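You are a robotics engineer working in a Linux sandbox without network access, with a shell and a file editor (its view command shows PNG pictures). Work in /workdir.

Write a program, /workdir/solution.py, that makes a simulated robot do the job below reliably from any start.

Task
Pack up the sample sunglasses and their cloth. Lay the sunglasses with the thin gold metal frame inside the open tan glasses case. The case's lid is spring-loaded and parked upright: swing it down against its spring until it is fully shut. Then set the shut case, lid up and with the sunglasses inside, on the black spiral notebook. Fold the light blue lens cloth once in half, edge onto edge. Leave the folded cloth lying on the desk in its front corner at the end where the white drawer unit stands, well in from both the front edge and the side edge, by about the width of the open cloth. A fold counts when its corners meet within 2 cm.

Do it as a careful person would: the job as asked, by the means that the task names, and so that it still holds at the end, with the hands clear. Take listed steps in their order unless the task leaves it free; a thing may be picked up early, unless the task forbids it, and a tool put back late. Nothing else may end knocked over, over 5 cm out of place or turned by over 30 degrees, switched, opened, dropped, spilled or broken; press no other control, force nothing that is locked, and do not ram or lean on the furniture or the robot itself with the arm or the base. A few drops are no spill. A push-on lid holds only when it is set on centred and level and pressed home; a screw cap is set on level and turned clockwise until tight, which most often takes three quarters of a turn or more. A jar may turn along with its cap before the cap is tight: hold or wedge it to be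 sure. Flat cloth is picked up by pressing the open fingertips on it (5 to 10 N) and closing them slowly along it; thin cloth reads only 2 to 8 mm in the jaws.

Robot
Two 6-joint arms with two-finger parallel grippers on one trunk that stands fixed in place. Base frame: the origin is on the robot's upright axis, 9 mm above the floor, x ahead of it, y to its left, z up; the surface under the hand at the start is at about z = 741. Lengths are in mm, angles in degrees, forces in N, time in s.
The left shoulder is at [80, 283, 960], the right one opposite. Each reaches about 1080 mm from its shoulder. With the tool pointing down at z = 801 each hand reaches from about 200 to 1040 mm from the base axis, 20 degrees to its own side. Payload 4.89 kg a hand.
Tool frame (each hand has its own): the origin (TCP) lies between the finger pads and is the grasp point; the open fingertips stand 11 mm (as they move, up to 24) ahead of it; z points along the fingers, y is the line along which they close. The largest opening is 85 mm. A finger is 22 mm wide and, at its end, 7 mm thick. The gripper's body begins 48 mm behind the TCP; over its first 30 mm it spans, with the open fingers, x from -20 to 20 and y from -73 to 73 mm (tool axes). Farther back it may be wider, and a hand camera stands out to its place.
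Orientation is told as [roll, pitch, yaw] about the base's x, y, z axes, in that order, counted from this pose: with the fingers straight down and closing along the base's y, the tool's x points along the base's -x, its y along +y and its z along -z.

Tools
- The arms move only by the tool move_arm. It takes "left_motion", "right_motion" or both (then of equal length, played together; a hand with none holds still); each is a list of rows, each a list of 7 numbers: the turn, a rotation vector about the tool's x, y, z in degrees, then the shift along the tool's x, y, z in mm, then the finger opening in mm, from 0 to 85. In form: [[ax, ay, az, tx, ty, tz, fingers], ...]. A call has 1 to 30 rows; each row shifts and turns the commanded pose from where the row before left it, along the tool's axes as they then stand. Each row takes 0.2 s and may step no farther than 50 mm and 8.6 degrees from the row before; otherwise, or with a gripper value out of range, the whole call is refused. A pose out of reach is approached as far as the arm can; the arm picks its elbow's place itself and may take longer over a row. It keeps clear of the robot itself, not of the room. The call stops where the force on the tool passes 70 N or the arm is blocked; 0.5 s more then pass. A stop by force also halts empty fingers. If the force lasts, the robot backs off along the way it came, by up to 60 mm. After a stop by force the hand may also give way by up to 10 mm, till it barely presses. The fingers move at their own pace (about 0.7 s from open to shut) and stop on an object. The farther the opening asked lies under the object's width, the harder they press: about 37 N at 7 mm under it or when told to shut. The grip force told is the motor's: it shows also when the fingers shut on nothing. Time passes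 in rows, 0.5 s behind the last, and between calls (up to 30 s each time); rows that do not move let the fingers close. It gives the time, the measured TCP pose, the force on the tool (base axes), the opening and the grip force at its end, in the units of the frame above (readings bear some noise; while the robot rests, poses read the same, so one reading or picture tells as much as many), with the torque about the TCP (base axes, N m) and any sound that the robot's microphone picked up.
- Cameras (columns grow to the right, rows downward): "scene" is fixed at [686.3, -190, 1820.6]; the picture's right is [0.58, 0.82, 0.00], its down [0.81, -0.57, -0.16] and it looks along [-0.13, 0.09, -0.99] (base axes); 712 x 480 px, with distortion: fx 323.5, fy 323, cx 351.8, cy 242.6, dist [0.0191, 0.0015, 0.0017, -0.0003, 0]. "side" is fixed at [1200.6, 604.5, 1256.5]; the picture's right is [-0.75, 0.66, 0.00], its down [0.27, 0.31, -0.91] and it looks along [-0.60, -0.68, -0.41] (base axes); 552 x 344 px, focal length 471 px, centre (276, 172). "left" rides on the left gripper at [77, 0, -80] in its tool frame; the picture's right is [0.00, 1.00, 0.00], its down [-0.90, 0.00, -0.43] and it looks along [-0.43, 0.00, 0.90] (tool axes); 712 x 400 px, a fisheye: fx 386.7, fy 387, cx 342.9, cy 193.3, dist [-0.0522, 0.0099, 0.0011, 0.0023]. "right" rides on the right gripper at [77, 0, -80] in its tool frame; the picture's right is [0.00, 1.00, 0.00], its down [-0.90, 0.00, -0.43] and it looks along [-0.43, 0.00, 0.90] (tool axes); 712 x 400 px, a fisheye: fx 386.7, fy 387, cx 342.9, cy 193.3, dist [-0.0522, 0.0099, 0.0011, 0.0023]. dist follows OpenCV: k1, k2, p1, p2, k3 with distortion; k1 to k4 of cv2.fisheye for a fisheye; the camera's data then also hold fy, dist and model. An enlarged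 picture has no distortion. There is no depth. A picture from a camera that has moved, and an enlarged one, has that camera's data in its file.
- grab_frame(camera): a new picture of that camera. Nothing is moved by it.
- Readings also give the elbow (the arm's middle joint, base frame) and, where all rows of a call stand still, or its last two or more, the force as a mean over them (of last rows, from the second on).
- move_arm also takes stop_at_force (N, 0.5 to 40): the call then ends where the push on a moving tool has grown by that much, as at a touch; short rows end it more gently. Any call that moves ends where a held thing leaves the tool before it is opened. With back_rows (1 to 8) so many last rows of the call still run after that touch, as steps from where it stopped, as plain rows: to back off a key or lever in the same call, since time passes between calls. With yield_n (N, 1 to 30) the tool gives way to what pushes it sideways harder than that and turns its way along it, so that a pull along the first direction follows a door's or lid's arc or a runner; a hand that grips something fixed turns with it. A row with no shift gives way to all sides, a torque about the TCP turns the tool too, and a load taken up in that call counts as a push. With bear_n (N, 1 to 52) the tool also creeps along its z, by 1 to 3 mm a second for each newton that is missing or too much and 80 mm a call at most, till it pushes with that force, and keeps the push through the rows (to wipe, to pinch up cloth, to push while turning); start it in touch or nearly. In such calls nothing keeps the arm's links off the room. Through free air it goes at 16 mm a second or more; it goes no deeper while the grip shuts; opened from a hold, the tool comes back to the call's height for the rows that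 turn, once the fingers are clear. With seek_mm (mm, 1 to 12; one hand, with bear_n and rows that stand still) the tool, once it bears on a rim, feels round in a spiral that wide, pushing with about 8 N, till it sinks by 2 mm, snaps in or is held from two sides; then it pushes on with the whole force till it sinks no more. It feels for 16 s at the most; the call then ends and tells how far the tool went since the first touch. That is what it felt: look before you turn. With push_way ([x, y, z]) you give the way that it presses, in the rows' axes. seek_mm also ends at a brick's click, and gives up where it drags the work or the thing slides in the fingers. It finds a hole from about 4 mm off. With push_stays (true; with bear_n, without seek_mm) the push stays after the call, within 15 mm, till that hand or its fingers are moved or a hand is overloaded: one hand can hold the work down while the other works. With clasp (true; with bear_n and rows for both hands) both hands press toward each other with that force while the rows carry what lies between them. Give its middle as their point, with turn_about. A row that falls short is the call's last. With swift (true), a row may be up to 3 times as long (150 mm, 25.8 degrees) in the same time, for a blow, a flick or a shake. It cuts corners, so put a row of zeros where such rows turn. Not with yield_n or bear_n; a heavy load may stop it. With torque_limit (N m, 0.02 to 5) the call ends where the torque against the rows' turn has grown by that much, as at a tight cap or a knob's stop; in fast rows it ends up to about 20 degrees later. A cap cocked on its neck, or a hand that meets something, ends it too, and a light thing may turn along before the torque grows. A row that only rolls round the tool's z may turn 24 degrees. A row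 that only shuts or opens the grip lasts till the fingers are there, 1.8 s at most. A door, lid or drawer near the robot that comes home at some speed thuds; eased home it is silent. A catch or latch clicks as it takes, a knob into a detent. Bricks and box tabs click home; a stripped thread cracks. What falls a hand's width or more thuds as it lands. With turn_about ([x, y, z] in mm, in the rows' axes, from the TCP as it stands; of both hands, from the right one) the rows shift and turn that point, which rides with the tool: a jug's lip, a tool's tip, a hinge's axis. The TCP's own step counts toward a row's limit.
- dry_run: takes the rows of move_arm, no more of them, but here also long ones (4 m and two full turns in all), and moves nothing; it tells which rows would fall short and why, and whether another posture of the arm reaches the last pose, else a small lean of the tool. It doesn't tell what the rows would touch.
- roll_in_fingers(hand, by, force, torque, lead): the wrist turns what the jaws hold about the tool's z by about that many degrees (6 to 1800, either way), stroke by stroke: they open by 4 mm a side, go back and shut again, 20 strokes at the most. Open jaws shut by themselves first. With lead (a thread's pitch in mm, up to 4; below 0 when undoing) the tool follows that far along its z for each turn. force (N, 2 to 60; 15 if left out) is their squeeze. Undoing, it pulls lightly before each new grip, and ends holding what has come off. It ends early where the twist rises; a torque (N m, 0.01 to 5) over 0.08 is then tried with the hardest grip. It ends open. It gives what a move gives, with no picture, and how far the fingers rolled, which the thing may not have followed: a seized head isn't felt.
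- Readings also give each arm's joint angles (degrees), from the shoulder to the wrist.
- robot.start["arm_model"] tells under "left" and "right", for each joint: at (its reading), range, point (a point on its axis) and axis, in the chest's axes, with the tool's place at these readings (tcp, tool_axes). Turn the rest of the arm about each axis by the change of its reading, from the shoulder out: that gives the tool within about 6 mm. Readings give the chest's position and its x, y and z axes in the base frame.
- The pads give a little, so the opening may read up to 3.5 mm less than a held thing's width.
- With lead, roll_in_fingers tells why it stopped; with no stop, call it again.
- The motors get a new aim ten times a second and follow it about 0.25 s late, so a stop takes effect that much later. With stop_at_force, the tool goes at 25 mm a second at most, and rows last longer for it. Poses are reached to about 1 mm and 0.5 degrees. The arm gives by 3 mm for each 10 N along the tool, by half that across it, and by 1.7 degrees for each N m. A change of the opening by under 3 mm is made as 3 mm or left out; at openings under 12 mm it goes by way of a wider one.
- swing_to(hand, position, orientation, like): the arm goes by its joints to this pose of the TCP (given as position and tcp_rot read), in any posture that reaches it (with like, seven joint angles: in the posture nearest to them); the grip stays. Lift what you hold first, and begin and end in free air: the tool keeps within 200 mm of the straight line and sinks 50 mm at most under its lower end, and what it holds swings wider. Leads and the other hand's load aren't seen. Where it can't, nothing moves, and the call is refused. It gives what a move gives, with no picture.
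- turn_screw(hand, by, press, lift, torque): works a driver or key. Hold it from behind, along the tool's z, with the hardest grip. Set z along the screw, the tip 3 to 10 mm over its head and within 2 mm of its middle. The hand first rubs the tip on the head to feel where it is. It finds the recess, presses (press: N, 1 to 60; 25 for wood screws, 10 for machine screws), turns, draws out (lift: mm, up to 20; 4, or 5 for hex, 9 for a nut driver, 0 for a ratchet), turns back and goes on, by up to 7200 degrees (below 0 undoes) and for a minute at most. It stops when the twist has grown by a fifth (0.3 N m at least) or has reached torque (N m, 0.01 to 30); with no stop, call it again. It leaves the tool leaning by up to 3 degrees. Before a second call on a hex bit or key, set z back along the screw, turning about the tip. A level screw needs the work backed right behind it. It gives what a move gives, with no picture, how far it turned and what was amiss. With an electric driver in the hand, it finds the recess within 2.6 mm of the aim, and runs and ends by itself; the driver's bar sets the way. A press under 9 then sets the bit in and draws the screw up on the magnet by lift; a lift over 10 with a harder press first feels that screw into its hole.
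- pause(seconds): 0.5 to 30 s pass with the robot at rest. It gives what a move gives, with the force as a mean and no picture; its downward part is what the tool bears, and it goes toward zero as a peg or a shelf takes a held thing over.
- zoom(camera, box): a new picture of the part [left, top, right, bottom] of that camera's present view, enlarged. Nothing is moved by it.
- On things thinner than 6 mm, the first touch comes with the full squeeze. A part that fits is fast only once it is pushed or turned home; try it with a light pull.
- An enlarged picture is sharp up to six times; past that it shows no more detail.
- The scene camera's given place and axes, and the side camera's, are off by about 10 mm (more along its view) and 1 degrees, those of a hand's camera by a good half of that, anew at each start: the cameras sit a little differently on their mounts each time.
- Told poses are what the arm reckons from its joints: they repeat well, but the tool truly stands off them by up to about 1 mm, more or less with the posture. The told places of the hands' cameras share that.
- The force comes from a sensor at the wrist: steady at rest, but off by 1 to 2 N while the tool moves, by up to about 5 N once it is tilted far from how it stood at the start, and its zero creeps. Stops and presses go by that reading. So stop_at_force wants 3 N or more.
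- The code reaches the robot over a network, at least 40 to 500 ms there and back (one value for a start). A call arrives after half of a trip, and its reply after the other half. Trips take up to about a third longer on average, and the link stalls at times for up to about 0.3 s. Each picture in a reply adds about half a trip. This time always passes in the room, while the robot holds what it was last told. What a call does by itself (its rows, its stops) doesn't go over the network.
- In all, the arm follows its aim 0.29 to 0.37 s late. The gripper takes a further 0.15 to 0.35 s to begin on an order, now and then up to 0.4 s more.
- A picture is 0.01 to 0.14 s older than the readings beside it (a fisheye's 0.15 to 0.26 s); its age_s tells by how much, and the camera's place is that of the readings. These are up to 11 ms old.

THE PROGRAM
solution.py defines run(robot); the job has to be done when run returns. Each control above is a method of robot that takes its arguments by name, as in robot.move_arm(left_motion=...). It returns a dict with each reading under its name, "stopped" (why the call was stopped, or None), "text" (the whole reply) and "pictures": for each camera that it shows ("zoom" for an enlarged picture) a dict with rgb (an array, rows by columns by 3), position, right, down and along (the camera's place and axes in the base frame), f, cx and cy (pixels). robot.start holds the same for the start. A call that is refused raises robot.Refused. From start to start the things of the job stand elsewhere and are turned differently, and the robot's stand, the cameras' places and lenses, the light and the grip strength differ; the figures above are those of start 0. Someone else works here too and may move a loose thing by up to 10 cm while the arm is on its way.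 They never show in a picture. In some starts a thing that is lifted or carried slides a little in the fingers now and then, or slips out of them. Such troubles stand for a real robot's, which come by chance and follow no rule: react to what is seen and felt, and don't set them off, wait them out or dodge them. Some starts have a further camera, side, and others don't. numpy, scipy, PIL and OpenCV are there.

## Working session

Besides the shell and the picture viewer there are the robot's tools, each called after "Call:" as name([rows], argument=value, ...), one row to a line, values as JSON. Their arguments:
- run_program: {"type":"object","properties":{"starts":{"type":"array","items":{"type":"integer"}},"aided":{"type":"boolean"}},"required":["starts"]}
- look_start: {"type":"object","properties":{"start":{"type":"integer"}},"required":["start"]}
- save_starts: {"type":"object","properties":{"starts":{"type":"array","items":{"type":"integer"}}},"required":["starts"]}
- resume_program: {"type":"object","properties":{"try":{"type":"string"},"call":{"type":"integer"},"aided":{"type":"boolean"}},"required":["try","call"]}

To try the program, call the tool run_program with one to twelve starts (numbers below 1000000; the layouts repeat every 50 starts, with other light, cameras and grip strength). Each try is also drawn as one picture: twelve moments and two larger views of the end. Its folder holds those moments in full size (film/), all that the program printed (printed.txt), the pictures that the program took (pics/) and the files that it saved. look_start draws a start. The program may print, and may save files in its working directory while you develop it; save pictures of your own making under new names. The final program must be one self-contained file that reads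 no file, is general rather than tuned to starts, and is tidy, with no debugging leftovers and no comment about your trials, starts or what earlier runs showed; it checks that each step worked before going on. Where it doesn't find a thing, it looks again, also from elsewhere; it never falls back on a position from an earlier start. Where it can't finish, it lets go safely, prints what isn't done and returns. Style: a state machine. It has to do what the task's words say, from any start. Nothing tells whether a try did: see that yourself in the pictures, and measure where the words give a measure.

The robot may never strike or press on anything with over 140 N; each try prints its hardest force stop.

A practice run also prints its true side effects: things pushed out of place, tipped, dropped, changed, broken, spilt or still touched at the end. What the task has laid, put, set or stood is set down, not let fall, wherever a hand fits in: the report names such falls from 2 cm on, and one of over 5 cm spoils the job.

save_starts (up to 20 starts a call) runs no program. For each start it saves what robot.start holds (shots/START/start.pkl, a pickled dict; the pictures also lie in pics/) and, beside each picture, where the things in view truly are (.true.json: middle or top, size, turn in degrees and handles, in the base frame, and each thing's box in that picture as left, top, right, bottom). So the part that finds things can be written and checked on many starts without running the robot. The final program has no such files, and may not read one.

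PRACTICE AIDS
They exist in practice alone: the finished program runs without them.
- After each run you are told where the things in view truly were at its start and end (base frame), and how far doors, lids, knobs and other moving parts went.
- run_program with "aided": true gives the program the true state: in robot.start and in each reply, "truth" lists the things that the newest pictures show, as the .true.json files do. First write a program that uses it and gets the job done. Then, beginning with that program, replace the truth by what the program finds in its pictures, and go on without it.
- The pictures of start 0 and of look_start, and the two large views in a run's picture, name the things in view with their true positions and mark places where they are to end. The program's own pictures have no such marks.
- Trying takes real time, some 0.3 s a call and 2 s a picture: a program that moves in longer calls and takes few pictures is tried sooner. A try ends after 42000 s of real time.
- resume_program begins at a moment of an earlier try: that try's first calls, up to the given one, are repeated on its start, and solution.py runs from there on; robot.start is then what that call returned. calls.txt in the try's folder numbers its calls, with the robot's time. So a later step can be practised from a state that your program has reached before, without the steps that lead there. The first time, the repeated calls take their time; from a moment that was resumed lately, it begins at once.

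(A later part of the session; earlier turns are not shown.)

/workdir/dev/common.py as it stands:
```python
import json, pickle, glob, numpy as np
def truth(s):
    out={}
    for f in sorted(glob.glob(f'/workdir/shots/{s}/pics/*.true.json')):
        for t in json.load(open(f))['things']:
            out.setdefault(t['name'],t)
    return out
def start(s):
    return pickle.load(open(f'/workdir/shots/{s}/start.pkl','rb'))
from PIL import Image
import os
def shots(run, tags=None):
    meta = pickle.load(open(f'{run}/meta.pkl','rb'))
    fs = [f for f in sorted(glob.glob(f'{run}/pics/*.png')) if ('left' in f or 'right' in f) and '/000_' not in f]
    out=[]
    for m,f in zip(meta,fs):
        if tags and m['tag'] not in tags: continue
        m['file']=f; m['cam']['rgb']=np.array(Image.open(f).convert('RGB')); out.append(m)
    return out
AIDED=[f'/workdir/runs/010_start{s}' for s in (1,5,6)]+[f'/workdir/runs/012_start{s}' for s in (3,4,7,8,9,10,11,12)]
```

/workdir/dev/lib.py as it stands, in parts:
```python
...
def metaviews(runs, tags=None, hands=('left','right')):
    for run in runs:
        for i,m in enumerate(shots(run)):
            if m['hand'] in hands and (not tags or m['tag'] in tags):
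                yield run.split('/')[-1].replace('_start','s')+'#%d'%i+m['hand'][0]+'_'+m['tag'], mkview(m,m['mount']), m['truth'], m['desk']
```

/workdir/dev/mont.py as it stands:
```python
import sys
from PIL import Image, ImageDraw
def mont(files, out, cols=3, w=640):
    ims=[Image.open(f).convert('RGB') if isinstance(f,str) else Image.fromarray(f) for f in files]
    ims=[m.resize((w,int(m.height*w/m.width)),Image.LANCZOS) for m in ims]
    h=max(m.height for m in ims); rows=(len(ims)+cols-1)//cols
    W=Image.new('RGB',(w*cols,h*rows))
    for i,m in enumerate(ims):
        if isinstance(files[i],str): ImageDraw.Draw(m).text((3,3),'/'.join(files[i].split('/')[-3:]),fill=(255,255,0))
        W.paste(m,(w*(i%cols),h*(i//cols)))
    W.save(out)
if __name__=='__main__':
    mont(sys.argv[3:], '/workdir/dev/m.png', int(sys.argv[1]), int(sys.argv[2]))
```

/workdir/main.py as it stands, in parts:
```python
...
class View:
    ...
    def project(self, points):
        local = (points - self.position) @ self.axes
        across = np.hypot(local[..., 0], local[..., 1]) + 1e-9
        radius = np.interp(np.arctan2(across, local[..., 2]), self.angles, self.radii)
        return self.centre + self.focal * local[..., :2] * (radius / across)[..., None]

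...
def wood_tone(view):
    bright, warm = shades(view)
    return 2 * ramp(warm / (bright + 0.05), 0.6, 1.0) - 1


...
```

Call:
run_program(starts=[29,30,31,32,33,35,37,38,39,1], aided=true)

```text
start 29: the program ran to its end; ended at 286 s after 133 calls; force stops 0; side effects: none; picture: runs/024_start29/film.png
truly, at the start (base frame, mm): gold sunglasses middle [297.0, 285.0, 775.0], turned 97.0 degrees; tan case top [483.0, 315.0, 761.0], turned -125.0 degrees; tan case lid middle [533.0, 280.0, 817.0], turned to 100.0 degrees (shut 0.0, open 100.0); tan glasses case middle [483.0, 315.0, 769.0], turned -125.0 degrees; notebook middle [434.0, 114.0, 765.0], turned 102.0 degrees; lens cloth middle [490.0, -114.0, 759.0], its own corners [[404.0, -51.0, 759.0], [427.0, -200.0, 759.0], [575.0, -176.0, 759.0], [552.0, -28.0, 759.0]], 100% lying open; desk right corner top [490.0, -119.0, 758.0], turned -85.0 degrees; caliper slide middle [680.0, -34.0, 762.0], slid to 0.0 (shut 0.0, open 150.0); caliper middle [683.0, -101.0, 761.0], turned -85.0 degrees; eraser middle [674.0, 73.0, 765.0], turned -15.0 degrees; black felt pen middle [832.0, 582.0, 764.0], turned -44.0 degrees; black felt pen cap middle [717.0, 225.0, 765.0], turned -115.0 degrees; sunglasses sketch middle [810.0, 683.0, 759.0], its own corners [[634.0, 700.0, 759.0], [750.0, 517.0, 759.0], [986.0, 666.0, 759.0], [871.0, 849.0, 759.0]], 100% lying open
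truly, at the end (base frame, mm): gold sunglasses middle [609.0, 408.0, 782.0], turned 42.0 degrees; tan case top [614.0, 428.0, 761.0], turned -142.0 degrees; tan case lid middle [652.0, 381.0, 817.0], turned to 100.0 degrees (shut 0.0, open 100.0); tan glasses case middle [614.0, 428.0, 769.0], turned -142.0 degrees; notebook middle [434.0, 114.0, 765.0], turned 102.0 degrees; lens cloth middle [490.0, -114.0, 759.0], its own corners [[404.0, -51.0, 759.0], [427.0, -200.0, 759.0], [575.0, -176.0, 759.0], [552.0, -28.0, 759.0]], 100% lying open; desk right corner top [490.0, -119.0, 758.0], turned -85.0 degrees; gold sunglasses inner arm middle [591.0, 407.0, 774.0], turned to -0.0 degrees (shut 0.0, open 86.0); gold sunglasses outer arm middle [608.0, 425.0, 763.0], turned to 4.9 degrees (shut 0.0, open 86.0); black felt pen cap middle [717.0, 225.0, 765.0], turned -115.0 degrees; ruler roller middle [827.0, 339.0, 767.0], turned to 0.1 degrees (shut 0.0, open 360.0); rolling ruler middle [844.0, 351.0, 769.0], turned -56.0 degrees; eraser middle [674.0, 73.0, 765.0], turned -15.0 degrees; sports frame study sheet middle [895.0, 398.0, 759.0], its own corners [[743.0, 488.0, 759.0], [769.0, 273.0, 759.0], [1046.0, 307.0, 759.0], [1020.0, 522.0, 759.0]], 100% lying open; black felt pen middle [832.0, 582.0, 764.0], turned -44.0 degrees
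truly, parts that move: tan case lid turns from 0 (shut) to 100 (open) degrees: 100 at the start, 100 to 100 on the way, 100 at the end; caliper slide slides from 0 (shut) to 150 (open) mm: 0 at the start, 0 to 0 on the way, 0 at the end; gold sunglasses inner arm turns from 0 (shut) to 86 (open) degrees: -0 at the start, -0 to -0 on the way, -0 at the end; gold sunglasses outer arm turns from 0 (shut) to 86 (open) degrees: 1.2 at the start, 1.2 to 5 on the way, 4.9 at the end; ruler roller turns from 0 (shut) to 360 (open) degrees: 0.1 at the start, 0.1 to 0.1 on the way, 0.1 at the end
Stopped because no progress at 'check_open_case'. Not done: lay the sunglasses in the case; shut the lid; set the case on the notebook; fold the cloth and leave it in the desk's corner.

start 30: the program ran to its end; ended at 220 s after 109 calls; force stops 0; side effects: none; picture: runs/024_start30/film.png
truly, at the start (base frame, mm): gold sunglasses middle [342.0, 390.0, 762.0], turned 109.0 degrees; tan case top [397.0, 217.0, 749.0], turned -148.0 degrees; tan case lid middle [430.0, 165.0, 804.0], turned to 100.0 degrees (shut 0.0, open 100.0); tan glasses case middle [397.0, 217.0, 757.0], turned -148.0 degrees; notebook middle [457.0, -32.0, 753.0], turned -174.0 degrees; lens cloth middle [455.0, -232.0, 746.0], its own corners [[377.0, -159.0, 746.0], [382.0, -309.0, 746.0], [532.0, -304.0, 747.0], [527.0, -155.0, 746.0]], 100% lying open; desk right corner top [455.0, -237.0, 746.0], turned -92.0 degrees; caliper slide middle [654.0, -176.0, 749.0], slid to 0.0 (shut 0.0, open 150.0); caliper middle [648.0, -243.0, 749.0], turned -92.0 degrees; eraser middle [661.0, -69.0, 752.0], turned -22.0 degrees; gold sunglasses inner arm middle [335.0, 374.0, 754.0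], turned to -0.0 degrees (shut 0.0, open 86.0); black felt pen middle [880.0, 417.0, 752.0], turned -51.0 degrees; gold sunglasses outer arm middle [325.0, 397.0, 749.0], turned to 1.2 degrees (shut 0.0, open 86.0); sunglasses sketch middle [871.0, 519.0, 746.0], its own corners [[698.0, 558.0, 746.0], [790.0, 362.0, 746.0], [1043.0, 481.0, 746.0], [951.0, 677.0, 747.0]], 100% lying open; ruler roller middle [845.0, 176.0, 755.0], turned to 0.1 degrees (shut 0.0, open 360.0); rolling ruler middle [864.0, 186.0, 756.0], turned -63.0 degrees
truly, at the end (base frame, mm): gold sunglasses middle [461.0, -33.0, 778.0], turned 89.0 degrees; tan case top [455.0, -36.0, 762.0], turned -84.0 degrees; tan case lid middle [455.0, -36.0, 796.0], turned to -0.0 degrees (shut 0.0, open 100.0); tan glasses case middle [455.0, -36.0, 770.0], turned -84.0 degrees; notebook middle [457.0, -32.0, 753.0], turned -174.0 degrees; lens cloth middle [450.0, -233.0, 748.0], its own corners [[482.0, -158.0, 747.0], [492.0, -301.0, 746.0], [492.0, -305.0, 746.0], [481.0, -155.0, 746.0]], 52% lying open; desk right corner top [455.0, -237.0, 746.0], turned -92.0 degrees; caliper middle [648.0, -243.0, 749.0], turned -92.0 degrees; caliper slide middle [654.0, -176.0, 749.0], slid to 0.0 (shut 0.0, open 150.0)
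truly, parts that move: tan case lid turns from 0 (shut) to 100 (open) degrees: 100 at the start, -0 to 100 on the way, -0 at the end; caliper slide slides from 0 (shut) to 150 (open) mm: 0 at the start, 0 to 0 on the way, 0 at the end; gold sunglasses inner arm turns from 0 (shut) to 86 (open) degrees: -0 at the start, -0 to 0.1 on the way, -0 at the end; gold sunglasses outer arm turns from 0 (shut) to 86 (open) degrees: 1.2 at the start, 1.2 to 5.6 on the way, 1.2 at the end; ruler roller turns from 0 (shut) to 360 (open) degrees: 0.1 at the start, 0.1 to 0.1 on the way, 0.1 at the end

start 31: the program ran to its end; ended at 209 s after 105 calls; force stops 0; side effects: none; picture: runs/024_start31/film.png
truly, at the start (base frame, mm): gold sunglasses middle [400.0, 417.0, 776.0], turned 40.0 degrees; tan case top [528.0, 213.0, 762.0], turned -167.0 degrees; tan case lid middle [542.0, 153.0, 818.0], turned to 100.0 degrees (shut 0.0, open 100.0); tan glasses case middle [528.0, 213.0, 771.0], turned -167.0 degrees; notebook middle [464.0, 21.0, 766.0], turned 12.0 degrees; lens cloth middle [483.0, -236.0, 760.0], its own corners [[407.0, -163.0, 760.0], [409.0, -312.0, 760.0], [559.0, -310.0, 760.0], [557.0, -160.0, 760.0]], 100% lying open; desk right corner top [483.0, -241.0, 760.0], turned -93.0 degrees; caliper slide middle [683.0, -184.0, 763.0], slid to 0.0 (shut 0.0, open 150.0); caliper middle [676.0, -251.0, 762.0], turned -93.0 degrees; eraser middle [692.0, -78.0, 766.0], turned -23.0 degrees; black felt pen middle [920.0, 404.0, 765.0], turned -52.0 degrees; ruler roller middle [881.0, 164.0, 769.0], turned to 0.1 degrees (shut 0.0, open 360.0); rolling ruler middle [900.0, 173.0, 770.0], turned -64.0 degrees; black felt pen cap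 middle [756.0, 67.0, 766.0], turned -123.0 degrees; sunglasses sketch middle [913.0, 507.0, 760.0], its own corners [[741.0, 548.0, 760.0], [829.0, 351.0, 760.0], [1084.0, 465.0, 760.0], [996.0, 662.0, 760.0]], 100% lying open; sports frame study sheet middle [956.0, 212.0, 760.0], its own corners [[819.0, 323.0, 761.0], [814.0, 107.0, 760.0], [1093.0, 102.0, 760.0], [1098.0, 318.0, 760.0]], 100% lying open
truly, at the end (base frame, mm): gold sunglasses middle [471.0, 35.0, 791.0], turned 119.0 degrees; tan case top [467.0, 17.0, 775.0], turned -78.0 degrees; tan case lid middle [467.0, 17.0, 810.0], turned to -0.0 degrees (shut 0.0, open 100.0); tan glasses case middle [467.0, 17.0, 784.0], turned -78.0 degrees; notebook middle [464.0, 21.0, 766.0], turned 12.0 degrees; lens cloth middle [480.0, -237.0, 762.0], its own corners [[512.0, -163.0, 760.0], [519.0, -307.0, 760.0], [520.0, -310.0, 760.0], [512.0, -161.0, 760.0]], 53% lying open; desk right corner top [483.0, -241.0, 760.0], turned -93.0 degrees; caliper middle [676.0, -251.0, 762.0], turned -93.0 degrees; caliper slide middle [683.0, -184.0, 763.0], slid to 0.0 (shut 0.0, open 150.0)
truly, parts that move: tan case lid turns from 0 (shut) to 100 (open) degrees: 100 at the start, -0 to 100 on the way, -0 at the end; caliper slide slides from 0 (shut) to 150 (open) mm: 0 at the start, 0 to 0 on the way, 0 at the end; ruler roller turns from 0 (shut) to 360 (open) degrees: 0.1 at the start, 0.1 to 0.1 on the way, 0.1 at the end; gold sunglasses outer arm turns from 0 (shut) to 86 (open) degrees: 1.2 at the start, 1.2 to 1.5 on the way, 1.3 at the end; gold sunglasses inner arm turns from 0 (shut) to 86 (open) degrees: -0 at the start, -0 to -0 on the way, -0 at the end

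start 32: the program ran to its end; ended at 181 s after 98 calls; force stops 0; side effects: none; picture: runs/024_start32/film.png
truly, at the start (base frame, mm): gold sunglasses middle [372.0, 508.0, 760.0], turned -158.0 degrees; tan case top [536.0, 288.0, 747.0], turned -135.0 degrees; tan case lid middle [579.0, 245.0, 803.0], turned to 100.0 degrees (shut 0.0, open 100.0); tan glasses case middle [536.0, 288.0, 755.0], turned -135.0 degrees; notebook middle [465.0, 74.0, 751.0], turned -6.0 degrees; lens cloth middle [486.0, -142.0, 745.0], its own corners [[406.0, -73.0, 745.0], [417.0, -222.0, 745.0], [567.0, -212.0, 745.0], [556.0, -62.0, 745.0]], 100% lying open; desk right corner top [486.0, -147.0, 744.0], turned -90.0 degrees; caliper middle [680.0, -146.0, 747.0], turned -90.0 degrees; caliper slide middle [683.0, -78.0, 747.0], slid to 0.0 (shut 0.0, open 150.0); gold sunglasses inner arm middle [389.0, 502.0, 752.0], turned to -0.0 degrees (shut 0.0, open 86.0); gold sunglasses outer arm middle [366.0, 490.0, 747.0], turned to 1.2 degrees (shut 0.0, open 86.0); eraser middle [686.0, 28.0, 751.0], turned -20.0 degrees; black felt pen cap middle [741.0, 176.0, 751.0], turned -120.0 degrees; ruler roller middle [861.0, 281.0, 753.0], turned to 0.1 degrees (shut 0.0, open 360.0); rolling ruler middle [879.0, 291.0, 755.0], turned -60.0 degrees; black felt pen middle [886.0, 522.0, 750.0], turned -48.0 degrees
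truly, at the end (base frame, mm): gold sunglasses middle [457.0, 71.0, 776.0], turned -95.0 degrees; tan case top [468.0, 72.0, 760.0], turned -95.0 degrees; tan case lid middle [468.0, 72.0, 794.0], turned to -0.0 degrees (shut 0.0, open 100.0); tan glasses case middle [468.0, 72.0, 768.0], turned -95.0 degrees; notebook middle [465.0, 74.0, 751.0], turned -6.0 degrees; lens cloth middle [486.0, -142.0, 745.0], its own corners [[406.0, -73.0, 745.0], [417.0, -222.0, 745.0], [567.0, -212.0, 745.0], [556.0, -62.0, 745.0]], 100% lying open; desk right corner top [486.0, -147.0, 744.0], turned -90.0 degrees; gold sunglasses inner arm middle [469.0, 83.0, 767.0], turned to -0.0 degrees (shut 0.0, open 86.0); gold sunglasses outer arm middle [469.0, 58.0, 762.0], turned to 1.2 degrees (shut 0.0, open 86.0); eraser middle [686.0, 28.0, 751.0], turned -20.0 degrees; caliper slide middle [683.0, -78.0, 747.0], slid to 0.0 (shut 0.0, open 150.0); caliper middle [680.0, -146.0, 747.0], turned -90.0 degrees
truly, parts that move: tan case lid turns from 0 (shut) to 100 (open) degrees: 100 at the start, -0 to 100 on the way, -0 at the end; caliper slide slides from 0 (shut) to 150 (open) mm: 0 at the start, 0 to 0 on the way, 0 at the end; gold sunglasses inner arm turns from 0 (shut) to 86 (open) degrees: -0 at the start, -0 to -0 on the way, -0 at the end; gold sunglasses outer arm turns from 0 (shut) to 86 (open) degrees: 1.2 at the start, 1.2 to 1.8 on the way, 1.2 at the end; ruler roller turns from 0 (shut) to 360 (open) degrees: 0.1 at the start, 0.1 to 0.1 on the way, 0.1 at the end
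Stopped because no picture shows the lens cloth. Not done: fold the cloth and leave it in the desk's corner.

start 33: the program ran to its end; ended at 249 s after 111 calls; force stops 0; side effects: none; picture: runs/024_start33/film.png
truly, at the start (base frame, mm): gold sunglasses middle [307.0, 159.0, 757.0], turned -80.0 degrees; tan case top [437.0, 350.0, 744.0], turned -103.0 degrees; tan case lid middle [497.0, 335.0, 800.0], turned to 100.0 degrees (shut 0.0, open 100.0); tan glasses case middle [437.0, 350.0, 752.0], turned -103.0 degrees; notebook middle [447.0, 19.0, 748.0], turned 5.0 degrees; lens cloth middle [493.0, -177.0, 742.0], its own corners [[407.0, -115.0, 742.0], [430.0, -263.0, 742.0], [579.0, -240.0, 742.0], [556.0, -92.0, 742.0]], 100% lying open; desk right corner top [493.0, -182.0, 741.0], turned -85.0 degrees; eraser middle [678.0, 8.0, 748.0], turned -15.0 degrees; caliper slide middle [684.0, -98.0, 744.0], slid to 0.0 (shut 0.0, open 150.0); caliper middle [687.0, -165.0, 744.0], turned -85.0 degrees; black felt pen cap middle [721.0, 161.0, 748.0], turned -115.0 degrees; black felt pen middle [837.0, 517.0, 747.0], turned -44.0 degrees; ruler roller middle [832.0, 274.0, 750.0], turned to 0.1 degrees (shut 0.0, open 360.0); rolling ruler middle [849.0, 286.0, 752.0], turned -56.0 degrees; gold sunglasses outer arm middle [322.0, 149.0, 744.0], turned to 1.2 degrees (shut 0.0, open 86.0); gold sunglasses inner arm middle [316.0, 174.0, 749.0], turned to -0.0 degrees (shut 0.0, open 86.0)
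truly, at the end (base frame, mm): gold sunglasses middle [462.0, 25.0, 773.0], turned 95.0 degrees; tan case top [450.0, 18.0, 757.0], turned -85.0 degrees; tan case lid middle [450.0, 18.0, 791.0], turned to -0.0 degrees (shut 0.0, open 100.0); tan glasses case middle [450.0, 18.0, 765.0], turned -85.0 degrees; notebook middle [447.0, 19.0, 748.0], turned 5.0 degrees; lens cloth middle [488.0, -179.0, 743.0], its own corners [[511.0, -102.0, 742.0], [536.0, -242.0, 742.0], [537.0, -246.0, 742.0], [510.0, -99.0, 742.0]], 53% lying open; desk right corner top [493.0, -182.0, 741.0], turned -85.0 degrees; caliper middle [687.0, -165.0, 744.0], turned -85.0 degrees
truly, parts that move: tan case lid turns from 0 (shut) to 100 (open) degrees: 100 at the start, -0 to 100 on the way, -0 at the end; caliper slide slides from 0 (shut) to 150 (open) mm: 0 at the start, 0 to 0 on the way, 0 at the end; ruler roller turns from 0 (shut) to 360 (open) degrees: 0.1 at the start, 0.1 to 0.1 on the way, 0.1 at the end; gold sunglasses outer arm turns from 0 (shut) to 86 (open) degrees: 1.2 at the start, 1.2 to 1.5 on the way, 1.3 at the end; gold sunglasses inner arm turns from 0 (shut) to 86 (open) degrees: -0 at the start, -0 to -0 on the way, -0 at the end

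start 35: the program ran to its end; ended at 190 s after 105 calls; force stops 0; side effects: none; picture: runs/024_start35/film.png
truly, at the start (base frame, mm): gold sunglasses middle [377.0, 306.0, 774.0], turned 137.0 degrees; tan case top [537.0, 366.0, 760.0], turned -128.0 degrees; tan case lid middle [585.0, 328.0, 816.0], turned to 100.0 degrees (shut 0.0, open 100.0); tan glasses case middle [537.0, 366.0, 769.0], turned -128.0 degrees; notebook middle [459.0, 33.0, 764.0], turned -172.0 degrees; lens cloth middle [538.0, -162.0, 758.0], its own corners [[450.0, -102.0, 758.0], [477.0, -250.0, 758.0], [625.0, -222.0, 758.0], [598.0, -75.0, 758.0]], 100% lying open; desk right corner top [538.0, -167.0, 758.0], turned -83.0 degrees; caliper slide middle [726.0, -77.0, 761.0], slid to 0.0 (shut 0.0, open 150.0); eraser middle [717.0, 29.0, 764.0], turned -13.0 degrees; caliper middle [731.0, -144.0, 760.0], turned -83.0 degrees; black felt pen cap middle [755.0, 183.0, 764.0], turned -114.0 degrees; black felt pen middle [860.0, 543.0, 763.0], turned -42.0 degrees; gold sunglasses inner arm middle [379.0, 289.0, 765.0], turned to -0.0 degrees (shut 0.0, open 86.0); ruler roller middle [862.0, 300.0, 767.0], turned to 0.1 degrees (shut 0.0, open 360.0); rolling ruler middle [879.0, 312.0, 768.0], turned -54.0 degrees; gold sunglasses outer arm middle [359.0, 305.0, 760.0], turned to 1.2 degrees (shut 0.0, open 86.0)
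truly, at the end (base frame, mm): gold sunglasses middle [460.0, 22.0, 792.0], turned -99.0 degrees; tan case top [459.0, 31.0, 773.0], turned -82.0 degrees; tan case lid middle [459.0, 31.0, 808.0], turned to 0.0 degrees (shut 0.0, open 100.0); tan glasses case middle [459.0, 31.0, 782.0], turned -82.0 degrees; notebook middle [459.0, 33.0, 764.0], turned -172.0 degrees; lens cloth middle [532.0, -164.0, 760.0], its own corners [[554.0, -87.0, 758.0], [582.0, -227.0, 758.0], [583.0, -230.0, 758.0], [552.0, -84.0, 758.0]], 52% lying open; desk right corner top [538.0, -167.0, 758.0], turned -83.0 degrees
truly, parts that move: tan case lid turns from 0 (shut) to 100 (open) degrees: 100 at the start, 0 to 100 on the way, 0 at the end; caliper slide slides from 0 (shut) to 150 (open) mm: 0 at the start, 0 to 0 on the way, 0 at the end; gold sunglasses inner arm turns from 0 (shut) to 86 (open) degrees: -0 at the start, -0 to -0 on the way, -0 at the end; ruler roller turns from 0 (shut) to 360 (open) degrees: 0.1 at the start, 0.1 to 0.1 on the way, 0.1 at the end; gold sunglasses outer arm turns from 0 (shut) to 86 (open) degrees: 1.2 at the start, 1.2 to 2.6 on the way, 2.6 at the end

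start 37: the program ran to its end; ended at 199 s after 101 calls; force stops 0; side effects: none; picture: runs/024_start37/film.png
truly, at the start (base frame, mm): gold sunglasses middle [469.0, 306.0, 774.0], turned 174.0 degrees; tan case top [542.0, 170.0, 760.0], turned -164.0 degrees; tan case lid middle [559.0, 111.0, 816.0], turned to 100.0 degrees (shut 0.0, open 100.0); tan glasses case middle [542.0, 170.0, 769.0], turned -164.0 degrees; notebook middle [411.0, -10.0, 764.0], turned 77.0 degrees; lens cloth middle [509.0, -234.0, 758.0], its own corners [[432.0, -161.0, 758.0], [436.0, -311.0, 758.0], [586.0, -307.0, 758.0], [582.0, -157.0, 758.0]], 100% lying open; desk right corner top [509.0, -239.0, 758.0], turned -93.0 degrees; caliper middle [702.0, -247.0, 760.0], turned -93.0 degrees; caliper slide middle [708.0, -180.0, 761.0], slid to 0.0 (shut 0.0, open 150.0); gold sunglasses inner arm middle [480.0, 294.0, 765.0], turned to -0.0 degrees (shut 0.0, open 86.0); gold sunglasses outer arm middle [455.0, 294.0, 760.0], turned to 1.2 degrees (shut 0.0, open 86.0); eraser middle [717.0, -74.0, 764.0], turned -23.0 degrees; black felt pen cap middle [779.0, 72.0, 764.0], turned -123.0 degrees; ruler roller middle [904.0, 170.0, 767.0], turned to 0.1 degrees (shut 0.0, open 360.0); rolling ruler middle [922.0, 179.0, 768.0], turned -63.0 degrees
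truly, at the end (base frame, mm): gold sunglasses middle [399.0, -6.0, 792.0], turned 166.0 degrees; tan case top [409.0, -8.0, 773.0], turned 167.0 degrees; tan case lid middle [409.0, -8.0, 808.0], turned to 0.0 degrees (shut 0.0, open 100.0); tan glasses case middle [409.0, -8.0, 782.0], turned 167.0 degrees; notebook middle [411.0, -10.0, 764.0], turned 77.0 degrees; lens cloth middle [502.0, -235.0, 760.0], its own corners [[536.0, -162.0, 758.0], [542.0, -304.0, 758.0], [541.0, -308.0, 758.0], [536.0, -158.0, 758.0]], 52% lying open; desk right corner top [509.0, -239.0, 758.0], turned -93.0 degrees; caliper middle [702.0, -247.0, 760.0], turned -93.0 degrees; caliper slide middle [708.0, -180.0, 761.0], slid to 0.0 (shut 0.0, open 150.0)
truly, parts that move: tan case lid turns from 0 (shut) to 100 (open) degrees: 100 at the start, 0 to 100 on the way, 0 at the end; caliper slide slides from 0 (shut) to 150 (open) mm: 0 at the start, 0 to 0 on the way, 0 at the end; gold sunglasses inner arm turns from 0 (shut) to 86 (open) degrees: -0 at the start, -0 to 0.1 on the way, -0 at the end; gold sunglasses outer arm turns from 0 (shut) to 86 (open) degrees: 1.2 at the start, 1.2 to 1.9 on the way, 1.5 at the end; ruler roller turns from 0 (shut) to 360 (open) degrees: 0.1 at the start, 0.1 to 0.1 on the way, 0.1 at the end

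start 38: the program ran to its end; ended at 191 s after 100 calls; force stops 0; side effects: none; picture: runs/024_start38/film.png
truly, at the start (base frame, mm): gold sunglasses middle [355.0, 219.0, 767.0], turned -105.0 degrees; tan case top [516.0, 254.0, 753.0], turned -130.0 degrees; tan case lid middle [563.0, 214.0, 809.0], turned to 100.0 degrees (shut 0.0, open 100.0); tan glasses case middle [516.0, 254.0, 762.0], turned -130.0 degrees; notebook middle [439.0, -16.0, 757.0], turned -62.0 degrees; lens cloth middle [477.0, -242.0, 751.0], its own corners [[399.0, -170.0, 751.0], [405.0, -320.0, 751.0], [555.0, -314.0, 751.0], [549.0, -165.0, 751.0]], 100% lying open; desk right corner top [477.0, -247.0, 751.0], turned -92.0 degrees; caliper slide middle [676.0, -185.0, 754.0], slid to 0.0 (shut 0.0, open 150.0); caliper middle [671.0, -253.0, 753.0], turned -92.0 degrees; eraser middle [683.0, -79.0, 757.0], turned -22.0 degrees; black felt pen cap middle [743.0, 67.0, 757.0], turned -122.0 degrees; gold sunglasses inner arm middle [369.0, 229.0, 758.0], turned to -0.0 degrees (shut 0.0, open 86.0); gold sunglasses outer arm middle [365.0, 204.0, 753.0], turned to 1.2 degrees (shut 0.0, open 86.0)
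truly, at the end (base frame, mm): gold sunglasses middle [435.0, -28.0, 785.0], turned -158.0 degrees; tan case top [437.0, -20.0, 766.0], turned -152.0 degrees; tan case lid middle [437.0, -20.0, 801.0], turned to 0.0 degrees (shut 0.0, open 100.0); tan glasses case middle [437.0, -20.0, 775.0], turned -152.0 degrees; notebook middle [439.0, -16.0, 757.0], turned -62.0 degrees; lens cloth middle [471.0, -243.0, 753.0], its own corners [[503.0, -169.0, 751.0], [512.0, -312.0, 751.0], [512.0, -316.0, 751.0], [502.0, -166.0, 751.0]], 52% lying open; desk right corner top [477.0, -247.0, 751.0], turned -92.0 degrees; caliper middle [671.0, -253.0, 753.0], turned -92.0 degrees; caliper slide middle [676.0, -185.0, 754.0], slid to 0.0 (shut 0.0, open 150.0)
truly, parts that move: tan case lid turns from 0 (shut) to 100 (open) degrees: 100 at the start, 0 to 100 on the way, 0 at the end; caliper slide slides from 0 (shut) to 150 (open) mm: 0 at the start, 0 to 0 on the way, 0 at the end; gold sunglasses inner arm turns from 0 (shut) to 86 (open) degrees: -0 at the start, -0 to 0.1 on the way, -0 at the end; gold sunglasses outer arm turns from 0 (shut) to 86 (open) degrees: 1.2 at the start, 1.2 to 1.5 on the way, 1.3 at the end; ruler roller turns from 0 (shut) to 360 (open) degrees: 0.1 at the start, 0.1 to 0.1 on the way, 0.1 at the end

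start 39: the program ran to its end; ended at 230 s after 127 calls; force stops 0; side effects: none; picture: runs/024_start39/film.png
truly, at the start (base frame, mm): gold sunglasses middle [358.0, 302.0, 773.0], turned 163.0 degrees; tan case top [533.0, 404.0, 760.0], turned -117.0 degrees; tan case lid middle [587.0, 376.0, 816.0], turned to 100.0 degrees (shut 0.0, open 100.0); tan glasses case middle [533.0, 404.0, 768.0], turned -117.0 degrees; notebook middle [556.0, 72.0, 764.0], turned -173.0 degrees; lens cloth middle [499.0, -147.0, 758.0], its own corners [[418.0, -79.0, 758.0], [431.0, -228.0, 758.0], [580.0, -215.0, 758.0], [567.0, -65.0, 758.0]], 100% lying open; desk right corner top [499.0, -152.0, 757.0], turned -89.0 degrees; eraser middle [696.0, 27.0, 764.0], turned -19.0 degrees; caliper slide middle [694.0, -79.0, 760.0], slid to 0.0 (shut 0.0, open 150.0); caliper middle [693.0, -147.0, 760.0], turned -89.0 degrees; gold sunglasses inner arm middle [367.0, 288.0, 765.0], turned to -0.0 degrees (shut 0.0, open 86.0); black felt pen cap middle [748.0, 176.0, 764.0], turned -119.0 degrees; gold sunglasses outer arm middle [342.0, 293.0, 760.0], turned to 1.2 degrees (shut 0.0, open 86.0)
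truly, at the end (base frame, mm): gold sunglasses middle [569.0, 66.0, 777.0], turned -80.0 degrees; tan case top [557.0, 70.0, 773.0], turned -83.0 degrees; tan case lid middle [557.0, 70.0, 807.0], turned to -0.0 degrees (shut 0.0, open 100.0); tan glasses case middle [557.0, 70.0, 781.0], turned -83.0 degrees; notebook middle [556.0, 72.0, 764.0], turned -173.0 degrees; lens cloth middle [491.0, -148.0, 759.0], its own corners [[520.0, -72.0, 758.0], [534.0, -215.0, 758.0], [534.0, -219.0, 758.0], [520.0, -70.0, 758.0]], 52% lying open; desk right corner top [499.0, -152.0, 757.0], turned -89.0 degrees; gold sunglasses inner arm middle [559.0, 77.0, 790.0], turned to -0.0 degrees (shut 0.0, open 86.0); gold sunglasses outer arm middle [563.0, 52.0, 794.0], turned to 1.3 degrees (shut 0.0, open 86.0)
truly, parts that move: tan case lid turns from 0 (shut) to 100 (open) degrees: 100 at the start, -0 to 100 on the way, -0 at the end; caliper slide slides from 0 (shut) to 150 (open) mm: 0 at the start, 0 to 0 on the way, 0 at the end; gold sunglasses inner arm turns from 0 (shut) to 86 (open) degrees: -0 at the start, -0 to -0 on the way, -0 at the end; gold sunglasses outer arm turns from 0 (shut) to 86 (open) degrees: 1.2 at the start, 1.2 to 23.9 on the way, 1.3 at the end; ruler roller turns from 0 (shut) to 360 (open) degrees: 0.1 at the start, 0.1 to 0.1 on the way, 0.1 at the end

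start 1: the program ran to its end; ended at 513 s after 242 calls; force stops 0; side effects: none; picture: runs/024_start1/film.png
truly, at the start (base frame, mm): gold sunglasses middle [328.0, 470.0, 771.0], turned -69.0 degrees; tan case top [493.0, 446.0, 757.0], turned -128.0 degrees; tan case lid middle [541.0, 408.0, 813.0], turned to 100.0 degrees (shut 0.0, open 100.0); tan glasses case middle [493.0, 446.0, 766.0], turned -128.0 degrees; notebook middle [497.0, 147.0, 761.0], turned -68.0 degrees; lens cloth middle [521.0, -83.0, 755.0], its own corners [[434.0, -23.0, 755.0], [461.0, -171.0, 755.0], [609.0, -144.0, 755.0], [581.0, 4.0, 755.0]], 100% lying open; desk right corner top [522.0, -88.0, 755.0], turned -84.0 degrees; gold sunglasses inner arm middle [334.0, 486.0, 762.0], turned to -0.0 degrees (shut 0.0, open 86.0); gold sunglasses outer arm middle [345.0, 464.0, 758.0], turned to 1.2 degrees (shut 0.0, open 86.0); eraser middle [701.0, 108.0, 761.0], turned -14.0 degrees; caliper slide middle [710.0, 2.0, 758.0], slid to 0.0 (shut 0.0, open 150.0); caliper middle [715.0, -66.0, 757.0], turned -84.0 degrees
truly, at the end (base frame, mm): gold sunglasses middle [512.0, 573.0, 759.0], turned -42.0 degrees; tan case top [530.0, 426.0, 757.0], turned -146.0 degrees; tan case lid middle [564.0, 375.0, 813.0], turned to 100.0 degrees (shut 0.0, open 100.0); tan glasses case middle [530.0, 426.0, 766.0], turned -146.0 degrees; notebook middle [497.0, 147.0, 761.0], turned -68.0 degrees; lens cloth middle [521.0, -83.0, 755.0], its own corners [[434.0, -23.0, 755.0], [461.0, -171.0, 755.0], [609.0, -144.0, 755.0], [581.0, 4.0, 755.0]], 100% lying open; desk right corner top [522.0, -88.0, 755.0], turned -84.0 degrees; gold sunglasses outer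 arm middle [531.0, 560.0, 803.0], turned to 31.5 degrees (shut 0.0, open 86.0); gold sunglasses inner arm middle [498.0, 576.0, 772.0], turned to -0.0 degrees (shut 0.0, open 86.0); black felt pen middle [845.0, 621.0, 760.0], turned -42.0 degrees; sunglasses sketch middle [821.0, 721.0, 755.0], its own corners [[645.0, 733.0, 755.0], [765.0, 554.0, 755.0], [997.0, 709.0, 755.0], [877.0, 889.0, 755.0]], 100% lying open
truly, parts that move: tan case lid turns from 0 (shut) to 100 (open) degrees: 100 at the start, 100 to 100 on the way, 100 at the end; gold sunglasses inner arm turns from 0 (shut) to 86 (open) degrees: -0 at the start, -0 to 6.8 on the way, -0 at the end; gold sunglasses outer arm turns from 0 (shut) to 86 (open) degrees: 1.2 at the start, 1 to 36.3 on the way, 31.5 at the end; caliper slide slides from 0 (shut) to 150 (open) mm: 0 at the start, 0 to 0 on the way, 0 at the end; ruler roller turns from 0 (shut) to 360 (open) degrees: 0.1 at the start, 0.1 to 0.1 on the way, 0.1 at the end
Stopped because no progress at 'check_open_case'. Not done: lay the sunglasses in the case; shut the lid; set the case on the notebook; fold the cloth and leave it in the desk's corner.
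```

```bash
cd /workdir && for s in 29 30 31 32 33 35 37 38 39 1; do echo "== $s"; grep "RESULT\|STUCK" runs/024_start$s/log.txt | cut -c7-130; grep "TRUE gaps" runs/024_start$s/log.txt | tail -1 | sed 's/.*TRUE//'; done
```

```text
== 29
 drop (22, 0, 0) [22.1  3.3 22.7] yaw -167 tilt 7 z [ 4.7 41.7] arms 5.0 -0.0
 -> nudge_glasses [22.1  3.3 22.7] yaw -167 tilt 7 z [ 4.7 41.7] arms 5.0 -0.0
 -> nudge_glasses [16.4  4.8 22.7] yaw -168 tilt 7 z [ 4.7 40.7] arms 5.0 -0.0
 -> nudge_glasses [16.9  6.3 22.7] yaw -169 tilt 7 z [ 4.7 40.7] arms 5.0 -0.0
 -> take_glasses [17.3  6.2 22.7] yaw -170 tilt 7 z [ 4.7 40.7] arms 5.0 -0.0
 -> nudge_glasses [17.3  6.2 22.7] yaw -170 tilt 7 z [ 4.7 40.7] arms 5.0 -0.0
 -> nudge_glasses [16.4  7.5 22.7] yaw -171 tilt 7 z [ 4.7 40.7] arms 5.0 -0.0
 -> nudge_glasses [16.7  7.7 22.7] yaw -171 tilt 7 z [ 4.7 40.7] arms 5.0 -0.0
 -> take_glasses [17.  10.4 22.7] yaw -173 tilt 7 z [ 4.7 40.7] arms 4.9 -0.0
 -> nudge_glasses [17.6 12.6 22.7] yaw -175 tilt 7 z [ 4.7 40.7] arms 5.0 -0.0
== 30
 drop (0, -24, 0) [  0.1 -13.   20.9] yaw -171 tilt 70 z [-0.1 40.9] arms 5.6 0.1
 -> nudge_glasses [  0.1 -13.   20.9] yaw -171 tilt 70 z [-0.1 40.9] arms 5.6 0.1
 -> shut_lid [ 3.4 -2.1 20.9] yaw 177 tilt 70 z [-0.1 40.9] arms 5.5 0.1
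 gaps [ 1. -3.  1.] [0. 4. 0.] top 9
== 31
 drop (-35, -10, 8) [-29.8  -4.4  26.7] yaw -166 tilt 17 z [ 0.7 52.7] arms 1.3 -0.0
 -> nudge_glasses [-29.8  -4.4  26.7] yaw -166 tilt 17 z [ 0.7 52.7] arms 1.3 -0.0
 -> shut_lid [-16.    1.7  17.7] yaw -164 tilt 1 z [ 6.7 29.7] arms 1.2 -0.0
 gaps [ 0. -2.  0.] [-1.  3.  0.] top 8
== 32
 drop (15, -18, -15) [ 17.7 -13.4  25.9] yaw -7 tilt 16 z [ 1.9 49.9] arms 1.3 -0.0
 -> nudge_glasses [ 17.7 -13.4  25.9] yaw -7 tilt 16 z [ 1.9 49.9] arms 1.3 -0.0
 -> nudge_glasses [ -0.7 -17.7  21.9] yaw -4 tilt 10 z [ 5.9 37.9] arms 1.3 -0.0
 -> shut_lid [  0.7 -17.7  17.9] yaw 0 tilt 1 z [ 6.9 28.9] arms 1.3 -0.0
no picture shows the lens cloth
 gaps [-150.  -11.    0.] [-150.  -10.    0.] top 0
== 33
 drop (-55, 0, 0) [-49.4   5.   27.6] yaw 170 tilt 16 z [ 4.6 50.6] arms 1.3 -0.0
 -> nudge_glasses [-49.4   5.   27.6] yaw 170 tilt 16 z [ 4.6 50.6] arms 1.3 -0.0
 -> nudge_glasses [-8.2  0.1 17.6] yaw 170 tilt 1 z [ 6.6 28.6] arms 1.2 -0.0
 -> shut_lid [-8.2  0.1 17.6] yaw 170 tilt 1 z [ 6.6 28.6] arms 1.2 -0.0
 gaps [ 1. -3.  0.] [-1.  4.  0.] top 9
== 35
 drop (0, -32, 0) [ 9.2 -0.4 20.4] yaw -17 tilt 100 z [ 0.4 39.4] arms 2.5 -0.0
 -> shut_lid [ 9.2 -0.4 20.4] yaw -17 tilt 100 z [ 0.4 39.4] arms 2.5 -0.0
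 gaps [ 2. -3.  0.] [-1.  3.  0.] top 9
== 37
 drop (20, -38, 10) [10.4  0.1 20.3] yaw -1 tilt 101 z [ 0.3 39.3] arms 1.3 -0.0
 -> shut_lid [10.4  0.1 20.3] yaw -1 tilt 101 z [ 0.3 39.3] arms 1.3 -0.0
 gaps [ 0. -4.  0.] [1. 4. 0.] top 9
== 38
 drop (0, -46, 0) [ 6.1  5.1 20.2] yaw -6 tilt 101 z [ 0.2 39.2] arms 1.3 -0.0
 -> shut_lid [ 6.1  5.1 20.2] yaw -6 tilt 101 z [ 0.2 39.2] arms 1.3 -0.0
 gaps [ 1. -3.  0.] [0. 4. 0.] top 8
== 39
 drop (90, -20, 20) [82.4 -9.7 16.7] yaw 19 tilt 110 z [-7.3 40.7] arms 17.7 -0.0
 -> take_glasses [82.4 -9.7 16.7] yaw 19 tilt 110 z [-7.3 40.7] arms 17.7 -0.0
 -> shut_lid [5.8 1.9 5.7] yaw 6 tilt 159 z [-9.3 21.7] arms 17.0 -0.0
 gaps [ 0. -2.  0.] [0. 4. 0.] top 8
== 1
 drop (-30, -58, 0) [-32.7 -86.5   3.1] yaw 41 tilt 160 z [-11.9  19.1] arms 1.3 -0.0
 -> take_glasses [-32.7 -86.5   4.1] yaw 41 tilt 161 z [-10.9  18.1] arms 1.3 -0.0
 -> take_glasses [-36.  -91.6   4.1] yaw 54 tilt 161 z [-10.9  18.1] arms 1.3 -0.0
 -> take_glasses [-41.2 -89.8   4.1] yaw 51 tilt 161 z [-10.9  18.1] arms 1.3 -0.0
 -> take_glasses [-49.  -96.5   4.1] yaw 61 tilt 161 z [-10.9  18.1] arms 1.3 -0.0
 -> take_glasses [-51.8 -93.3   3.1] yaw 56 tilt 158 z [-11.9  19.1] arms 22.6 -0.0
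 -> take_glasses [ -54.4 -116.5    3.1] yaw 81 tilt 158 z [-11.9  19.1] arms 19.9 5.0
 -> take_glasses [ -69.7 -126.7    3.1] yaw 109 tilt 158 z [-11.9  19.1] arms 17.9 4.0
 -> take_glasses [ -78.9 -124.1    3.1] yaw 93 tilt 158 z [-11.9  19.1] arms 26.3 -0.0
 -> take_glasses [ -72.6 -138.     3.1] yaw 102 tilt 158 z [-11.9  19.1] arms 36.3 4.1
```

```bash
cd /workdir && cat > dev/crop.py <<'EOF'
# crop.py half run:idx,idx ...   crops round the true glasses
from lib import *
ims=[]
for a in sys.argv[2:]:
    r,ix=a.split(':'); V=list(metaviews(['/workdir/runs/'+r]))
    for i in ix.split(','):
        n,v,T,z=V[int(i)]
        if sys.argv[1]=='0': ims.append(v.rgb.astype(np.uint8)); continue
        u=v.project(np.array(T['gold sunglasses']['centre'])); h=int(sys.argv[1])
        ims.append(cv2.getRectSubPix(v.rgb,(2*h,2*h),tuple(map(float,u))).astype(np.uint8))
mont(ims,'m.png',min(len(ims),4),460)
EOF
for s in 29 1; do grep -A400 "RESULT drop" runs/024_start$s/log.txt | grep "STATE\|pic\|frame\|find gold\|INHAND\|open [1-3][0-9]\.[0-9] [0-9.]*  $\|stopped" | sed 's/np.float64//g; s/stopped in row/STOP/' | cut -c1-150 | head -34; echo; done; grep -A4 "STATE find_corner" runs/024_start32/log.txt | cut -c1-150
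```

```text
STATE free_left_hand desk 759.3 100 
STATE check_open_case desk 759.3 100 
   pic 11
   frame ('[474.  295.3 759.3] 67.5 score 0.00 err [ 0.7 -0.8 -0.5]', array([144.9,  41.8]), array([95. , 29.2])) (7, [764.0, 801.0])
STATE nudge_glasses desk 759.3 100 
  91.4 l [419.9, 212.2, 848.0] [-0.1, -0.2, -35.2] F [-0.2, 0.5, 0.1] open 12.4 0.1  
STATE check_open_case desk 759.3 100 
  100.3 l [440.6, 244.0, 910.1] [-0.1, -0.2, -35.1] F [-0.2, 1.2, -1.2] open 12.4 0.0  
   pic 12
   frame ('[494.3 318.7 759.3] 63.9 score 0.00 err [ 0.8  0.  -1.1]', array([143.7,  41.6]), array([89.2, 26.6])) (7, [764.0, 800.0])
STATE nudge_glasses desk 759.3 100 
  106.7 l [435.6, 240.4, 847.4] [0.1, 0.0, -37.6] F [-0.6, 1.0, -0.2] open 12.9 0.0  
STATE check_open_case desk 759.3 100 
  115.0 l [454.7, 264.0, 909.1] [0.1, 0.0, -37.6] F [-0.5, 0.6, -1.5] open 12.9 0.1  
   pic 13
   frame ('[511.9 336.  759.3] 61.2 score 0.00 err [ 1.3 -0.3  0.2]', array([143.7,  41.5]), array([88.8, 30.2])) (7, [764.0, 800.0])
STATE nudge_glasses desk 759.3 100 
  121.5 l [450.1, 259.9, 847.0] [0.1, -0.1, -39.5] F [-0.6, 0.2, -0.6] open 13.1 0.1  
STATE check_open_case desk 759.3 100 
  130.0 l [469.0, 284.1, 909.8] [-0.3, 0.0, -39.5] F [0.0, 0.8, -1.2] open 13.1 0.0  
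   pic 14
   frame ('[530.5 352.7 759.3] 57.3 score 0.00 err [ 1.4 -0.9 -0.7]', array([143.9,  41.6]), array([88.8, 30.6])) (7, [764.0, 800.0])
STATE take_glasses desk 759.3 100 
   pic 15
   find gold sunglasses [532.6 351.9 759.3] 59.8 score 0.73 err [ 1.8 -3.1  1.8]
   pic 16
   find gold sunglasses [529.6 352.7 759.3] 58.9 score 0.84 err [ 1.  -0.2  0.9]
   pic 17
   find gold sunglasses [530.2 353.6 759.3] 57.6 score 0.87 err [ 2.  -0.2 -0.4]
   pic 18
   find gold sunglasses [531.5 352.7 759.3] 60.3 score 0.90 err [ 1.9 -1.7  2.3]
  158.4 l [536.0, 384.0, 815.2] [-15.7, 0.1, 60.2] F [-1.7, 1.6, 0.4] open 32.0 0.1  
  160.7 l [536.1, 384.0, 815.2] [-15.7, 0.1, 60.2] F [-1.6, 1.7, 0.4] open 28.1 0.0  
  162.5 l [536.0, 384.0, 815.2] [-15.7, 0.1, 60.2] F [-1.7, 1.5, 0.4] open 23.9 0.1  

STATE free_left_hand desk 755.9 100 
STATE check_open_case desk 755.9 100 
   pic 11
   frame ('[450.9 515.9 755.9] 93.7 score 0.00 err [8.4 4.5 0.7]', array([128.8,  39.6]), array([ 81.9, 133.3])) (161, [745.0, 774.0])
STATE take_glasses desk 755.9 100 
   pic 12
   find gold sunglasses None
   frame ('[449.8 522.  755.9] 95.0 score 0.00 err [2.2 3.7 2. ]', array([136.3,  39.1]), array([ 81.7, 139.1])) (161, [745.0, 774.0])
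  106.9 l [448.1, 551.4, 775.0] [0.1, 0.4, -85.1] F [0.4, -0.4, 0.7] open 54.3 0.3 {'stop_at_force': 3} STOP 27 (left hand): the force on the tool cha
  111.3 l [446.8, 551.1, 782.8] [0.0, -0.7, -85.1] F [-0.3, -0.5, 0.3] open 32.4 0.1  
  113.3 l [446.8, 551.1, 782.8] [0.0, -0.7, -85.1] F [-0.2, -0.5, 0.3] open 28.5 0.0  
  115.5 l [446.7, 551.1, 782.9] [0.0, -0.7, -85.1] F [0.0, -0.3, 0.3] open 24.3 0.3  
  117.7 l [446.7, 551.1, 783.1] [0.0, -0.7, -85.1] F [-0.3, -0.5, 0.3] open 20.4 0.1  
  120.3 l [446.6, 550.9, 783.4] [0.0, -0.7, -85.1] F [-0.1, 0.0, -0.4] open 16.5 0.1  
  122.4 l [446.5, 551.0, 783.7] [0.0, -0.6, -85.1] F [-0.1, -0.1, 2.0] open 13.2 13.3  STOP 4 (left hand): the held thing left the tool; the comman
      INHAND gold sunglasses [-21.7   9.7  21.9] 5 162
  124.6 l [446.4, 550.8, 819.8] [0.0, -0.5, -85.1] F [0.3, -0.5, -0.4] open 11.7 0.1  
      INHAND gold sunglasses [-21.3  10.8  60. ] 7 161
STATE free_left_hand desk 755.9 100 
  126.8 l [446.5, 550.9, 819.8] [0.0, -0.5, -85.1] F [0.0, -0.2, -0.2] open 21.6 0.0  
  129.0 l [446.3, 551.2, 854.2] [0.0, -0.5, -85.1] F [-0.3, -0.4, -0.3] open 21.6 0.1  
  130.6 l [446.6, 551.7, 904.2] [0.0, -0.5, -85.1] F [0.2, -0.5, -0.5] open 21.6 0.1  
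STATE check_open_case desk 755.9 100 
   pic 13
   frame None (161, [745.0, 774.0])
STATE take_glasses desk 755.9 100 
   pic 14
   find gold sunglasses None
   frame ('[461.3 529.7 755.9] 102.8 score 0.00 err [0.8 2.2 0.8]', array([139.5,  38.6]), array([ 81.4, 153.9])) (161, [745.0, 774.0])
  156.9 l [467.8, 501.5, 802.8] [0.4, -0.1, 102.7] F [0.2, -0.7, 0.3] open 32.4 0.1  
  158.9 l [467.7, 501.5, 803.0] [0.4, -0.1, 102.7] F [-0.3, -0.5, 1.1] open 28.5 0.4  
  161.1 l [467.5, 501.5, 802.9] [0.5, -0.2, 102.7] F [-0.5, -0.5, 2.9] open 24.9 1.0  
  163.3 l [467.4, 501.6, 803.3] [0.1, 0.1, 102.7] F [-0.6, -0.6, 1.8] open 20.1 0.2  
  165.2 l [467.2, 501.6, 803.2] [0.2, 0.1, 102.7] F [-1.0, -0.9, 2.9] open 15.9 0.5  

STATE find_corner desk 745.1 100 
  167.3 r [439.6, -250.2, 1146.0] [0.0, 16.9, -0.1] F [-1.2, 1.6, -0.5] open 85.2 0.0  
   pic 22
   corner Spot(centre=array([ 301.4, -330.4,  745.1]), yaw=np.float64(0.5), score=np.float64(0.6671963930130005)) (array([186.2, 181.8,  -1.1]), 0.0)
   cloth None TRUE gaps [-150.  -11.    0.] [-150.  -10.    0.] top 0
```

```bash
cd /workdir/dev && python3 - <<'EOF'
from lib import *
def V(r): return list(metaviews(['/workdir/runs/'+r]))
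ims=[]
def crop(x,h):
    n,v,T,z=x; u=v.project(np.array(T['gold sunglasses']['centre'])); ims.append(cv2.getRectSubPix(v.rgb,(2*h,int(1.5*h)),tuple(map(float,u))).astype(np.uint8))
a=V('024_start29'); crop(a[12],130); crop(a[17],170); crop(a[18],230)
b=V('024_start1'); crop(b[12],110); crop(b[14],110); crop(b[-1],110)
c=V('024_start32'); v=c[23][1]; ims.append(v.rgb.astype(np.uint8)); ims.append(cv2.cvtColor(((wood_tone(v)+1)*127).astype(np.uint8),cv2.COLOR_GRAY2RGB))
mont(ims,'m.png',4,470)
EOF
```

```text
(no output)
```

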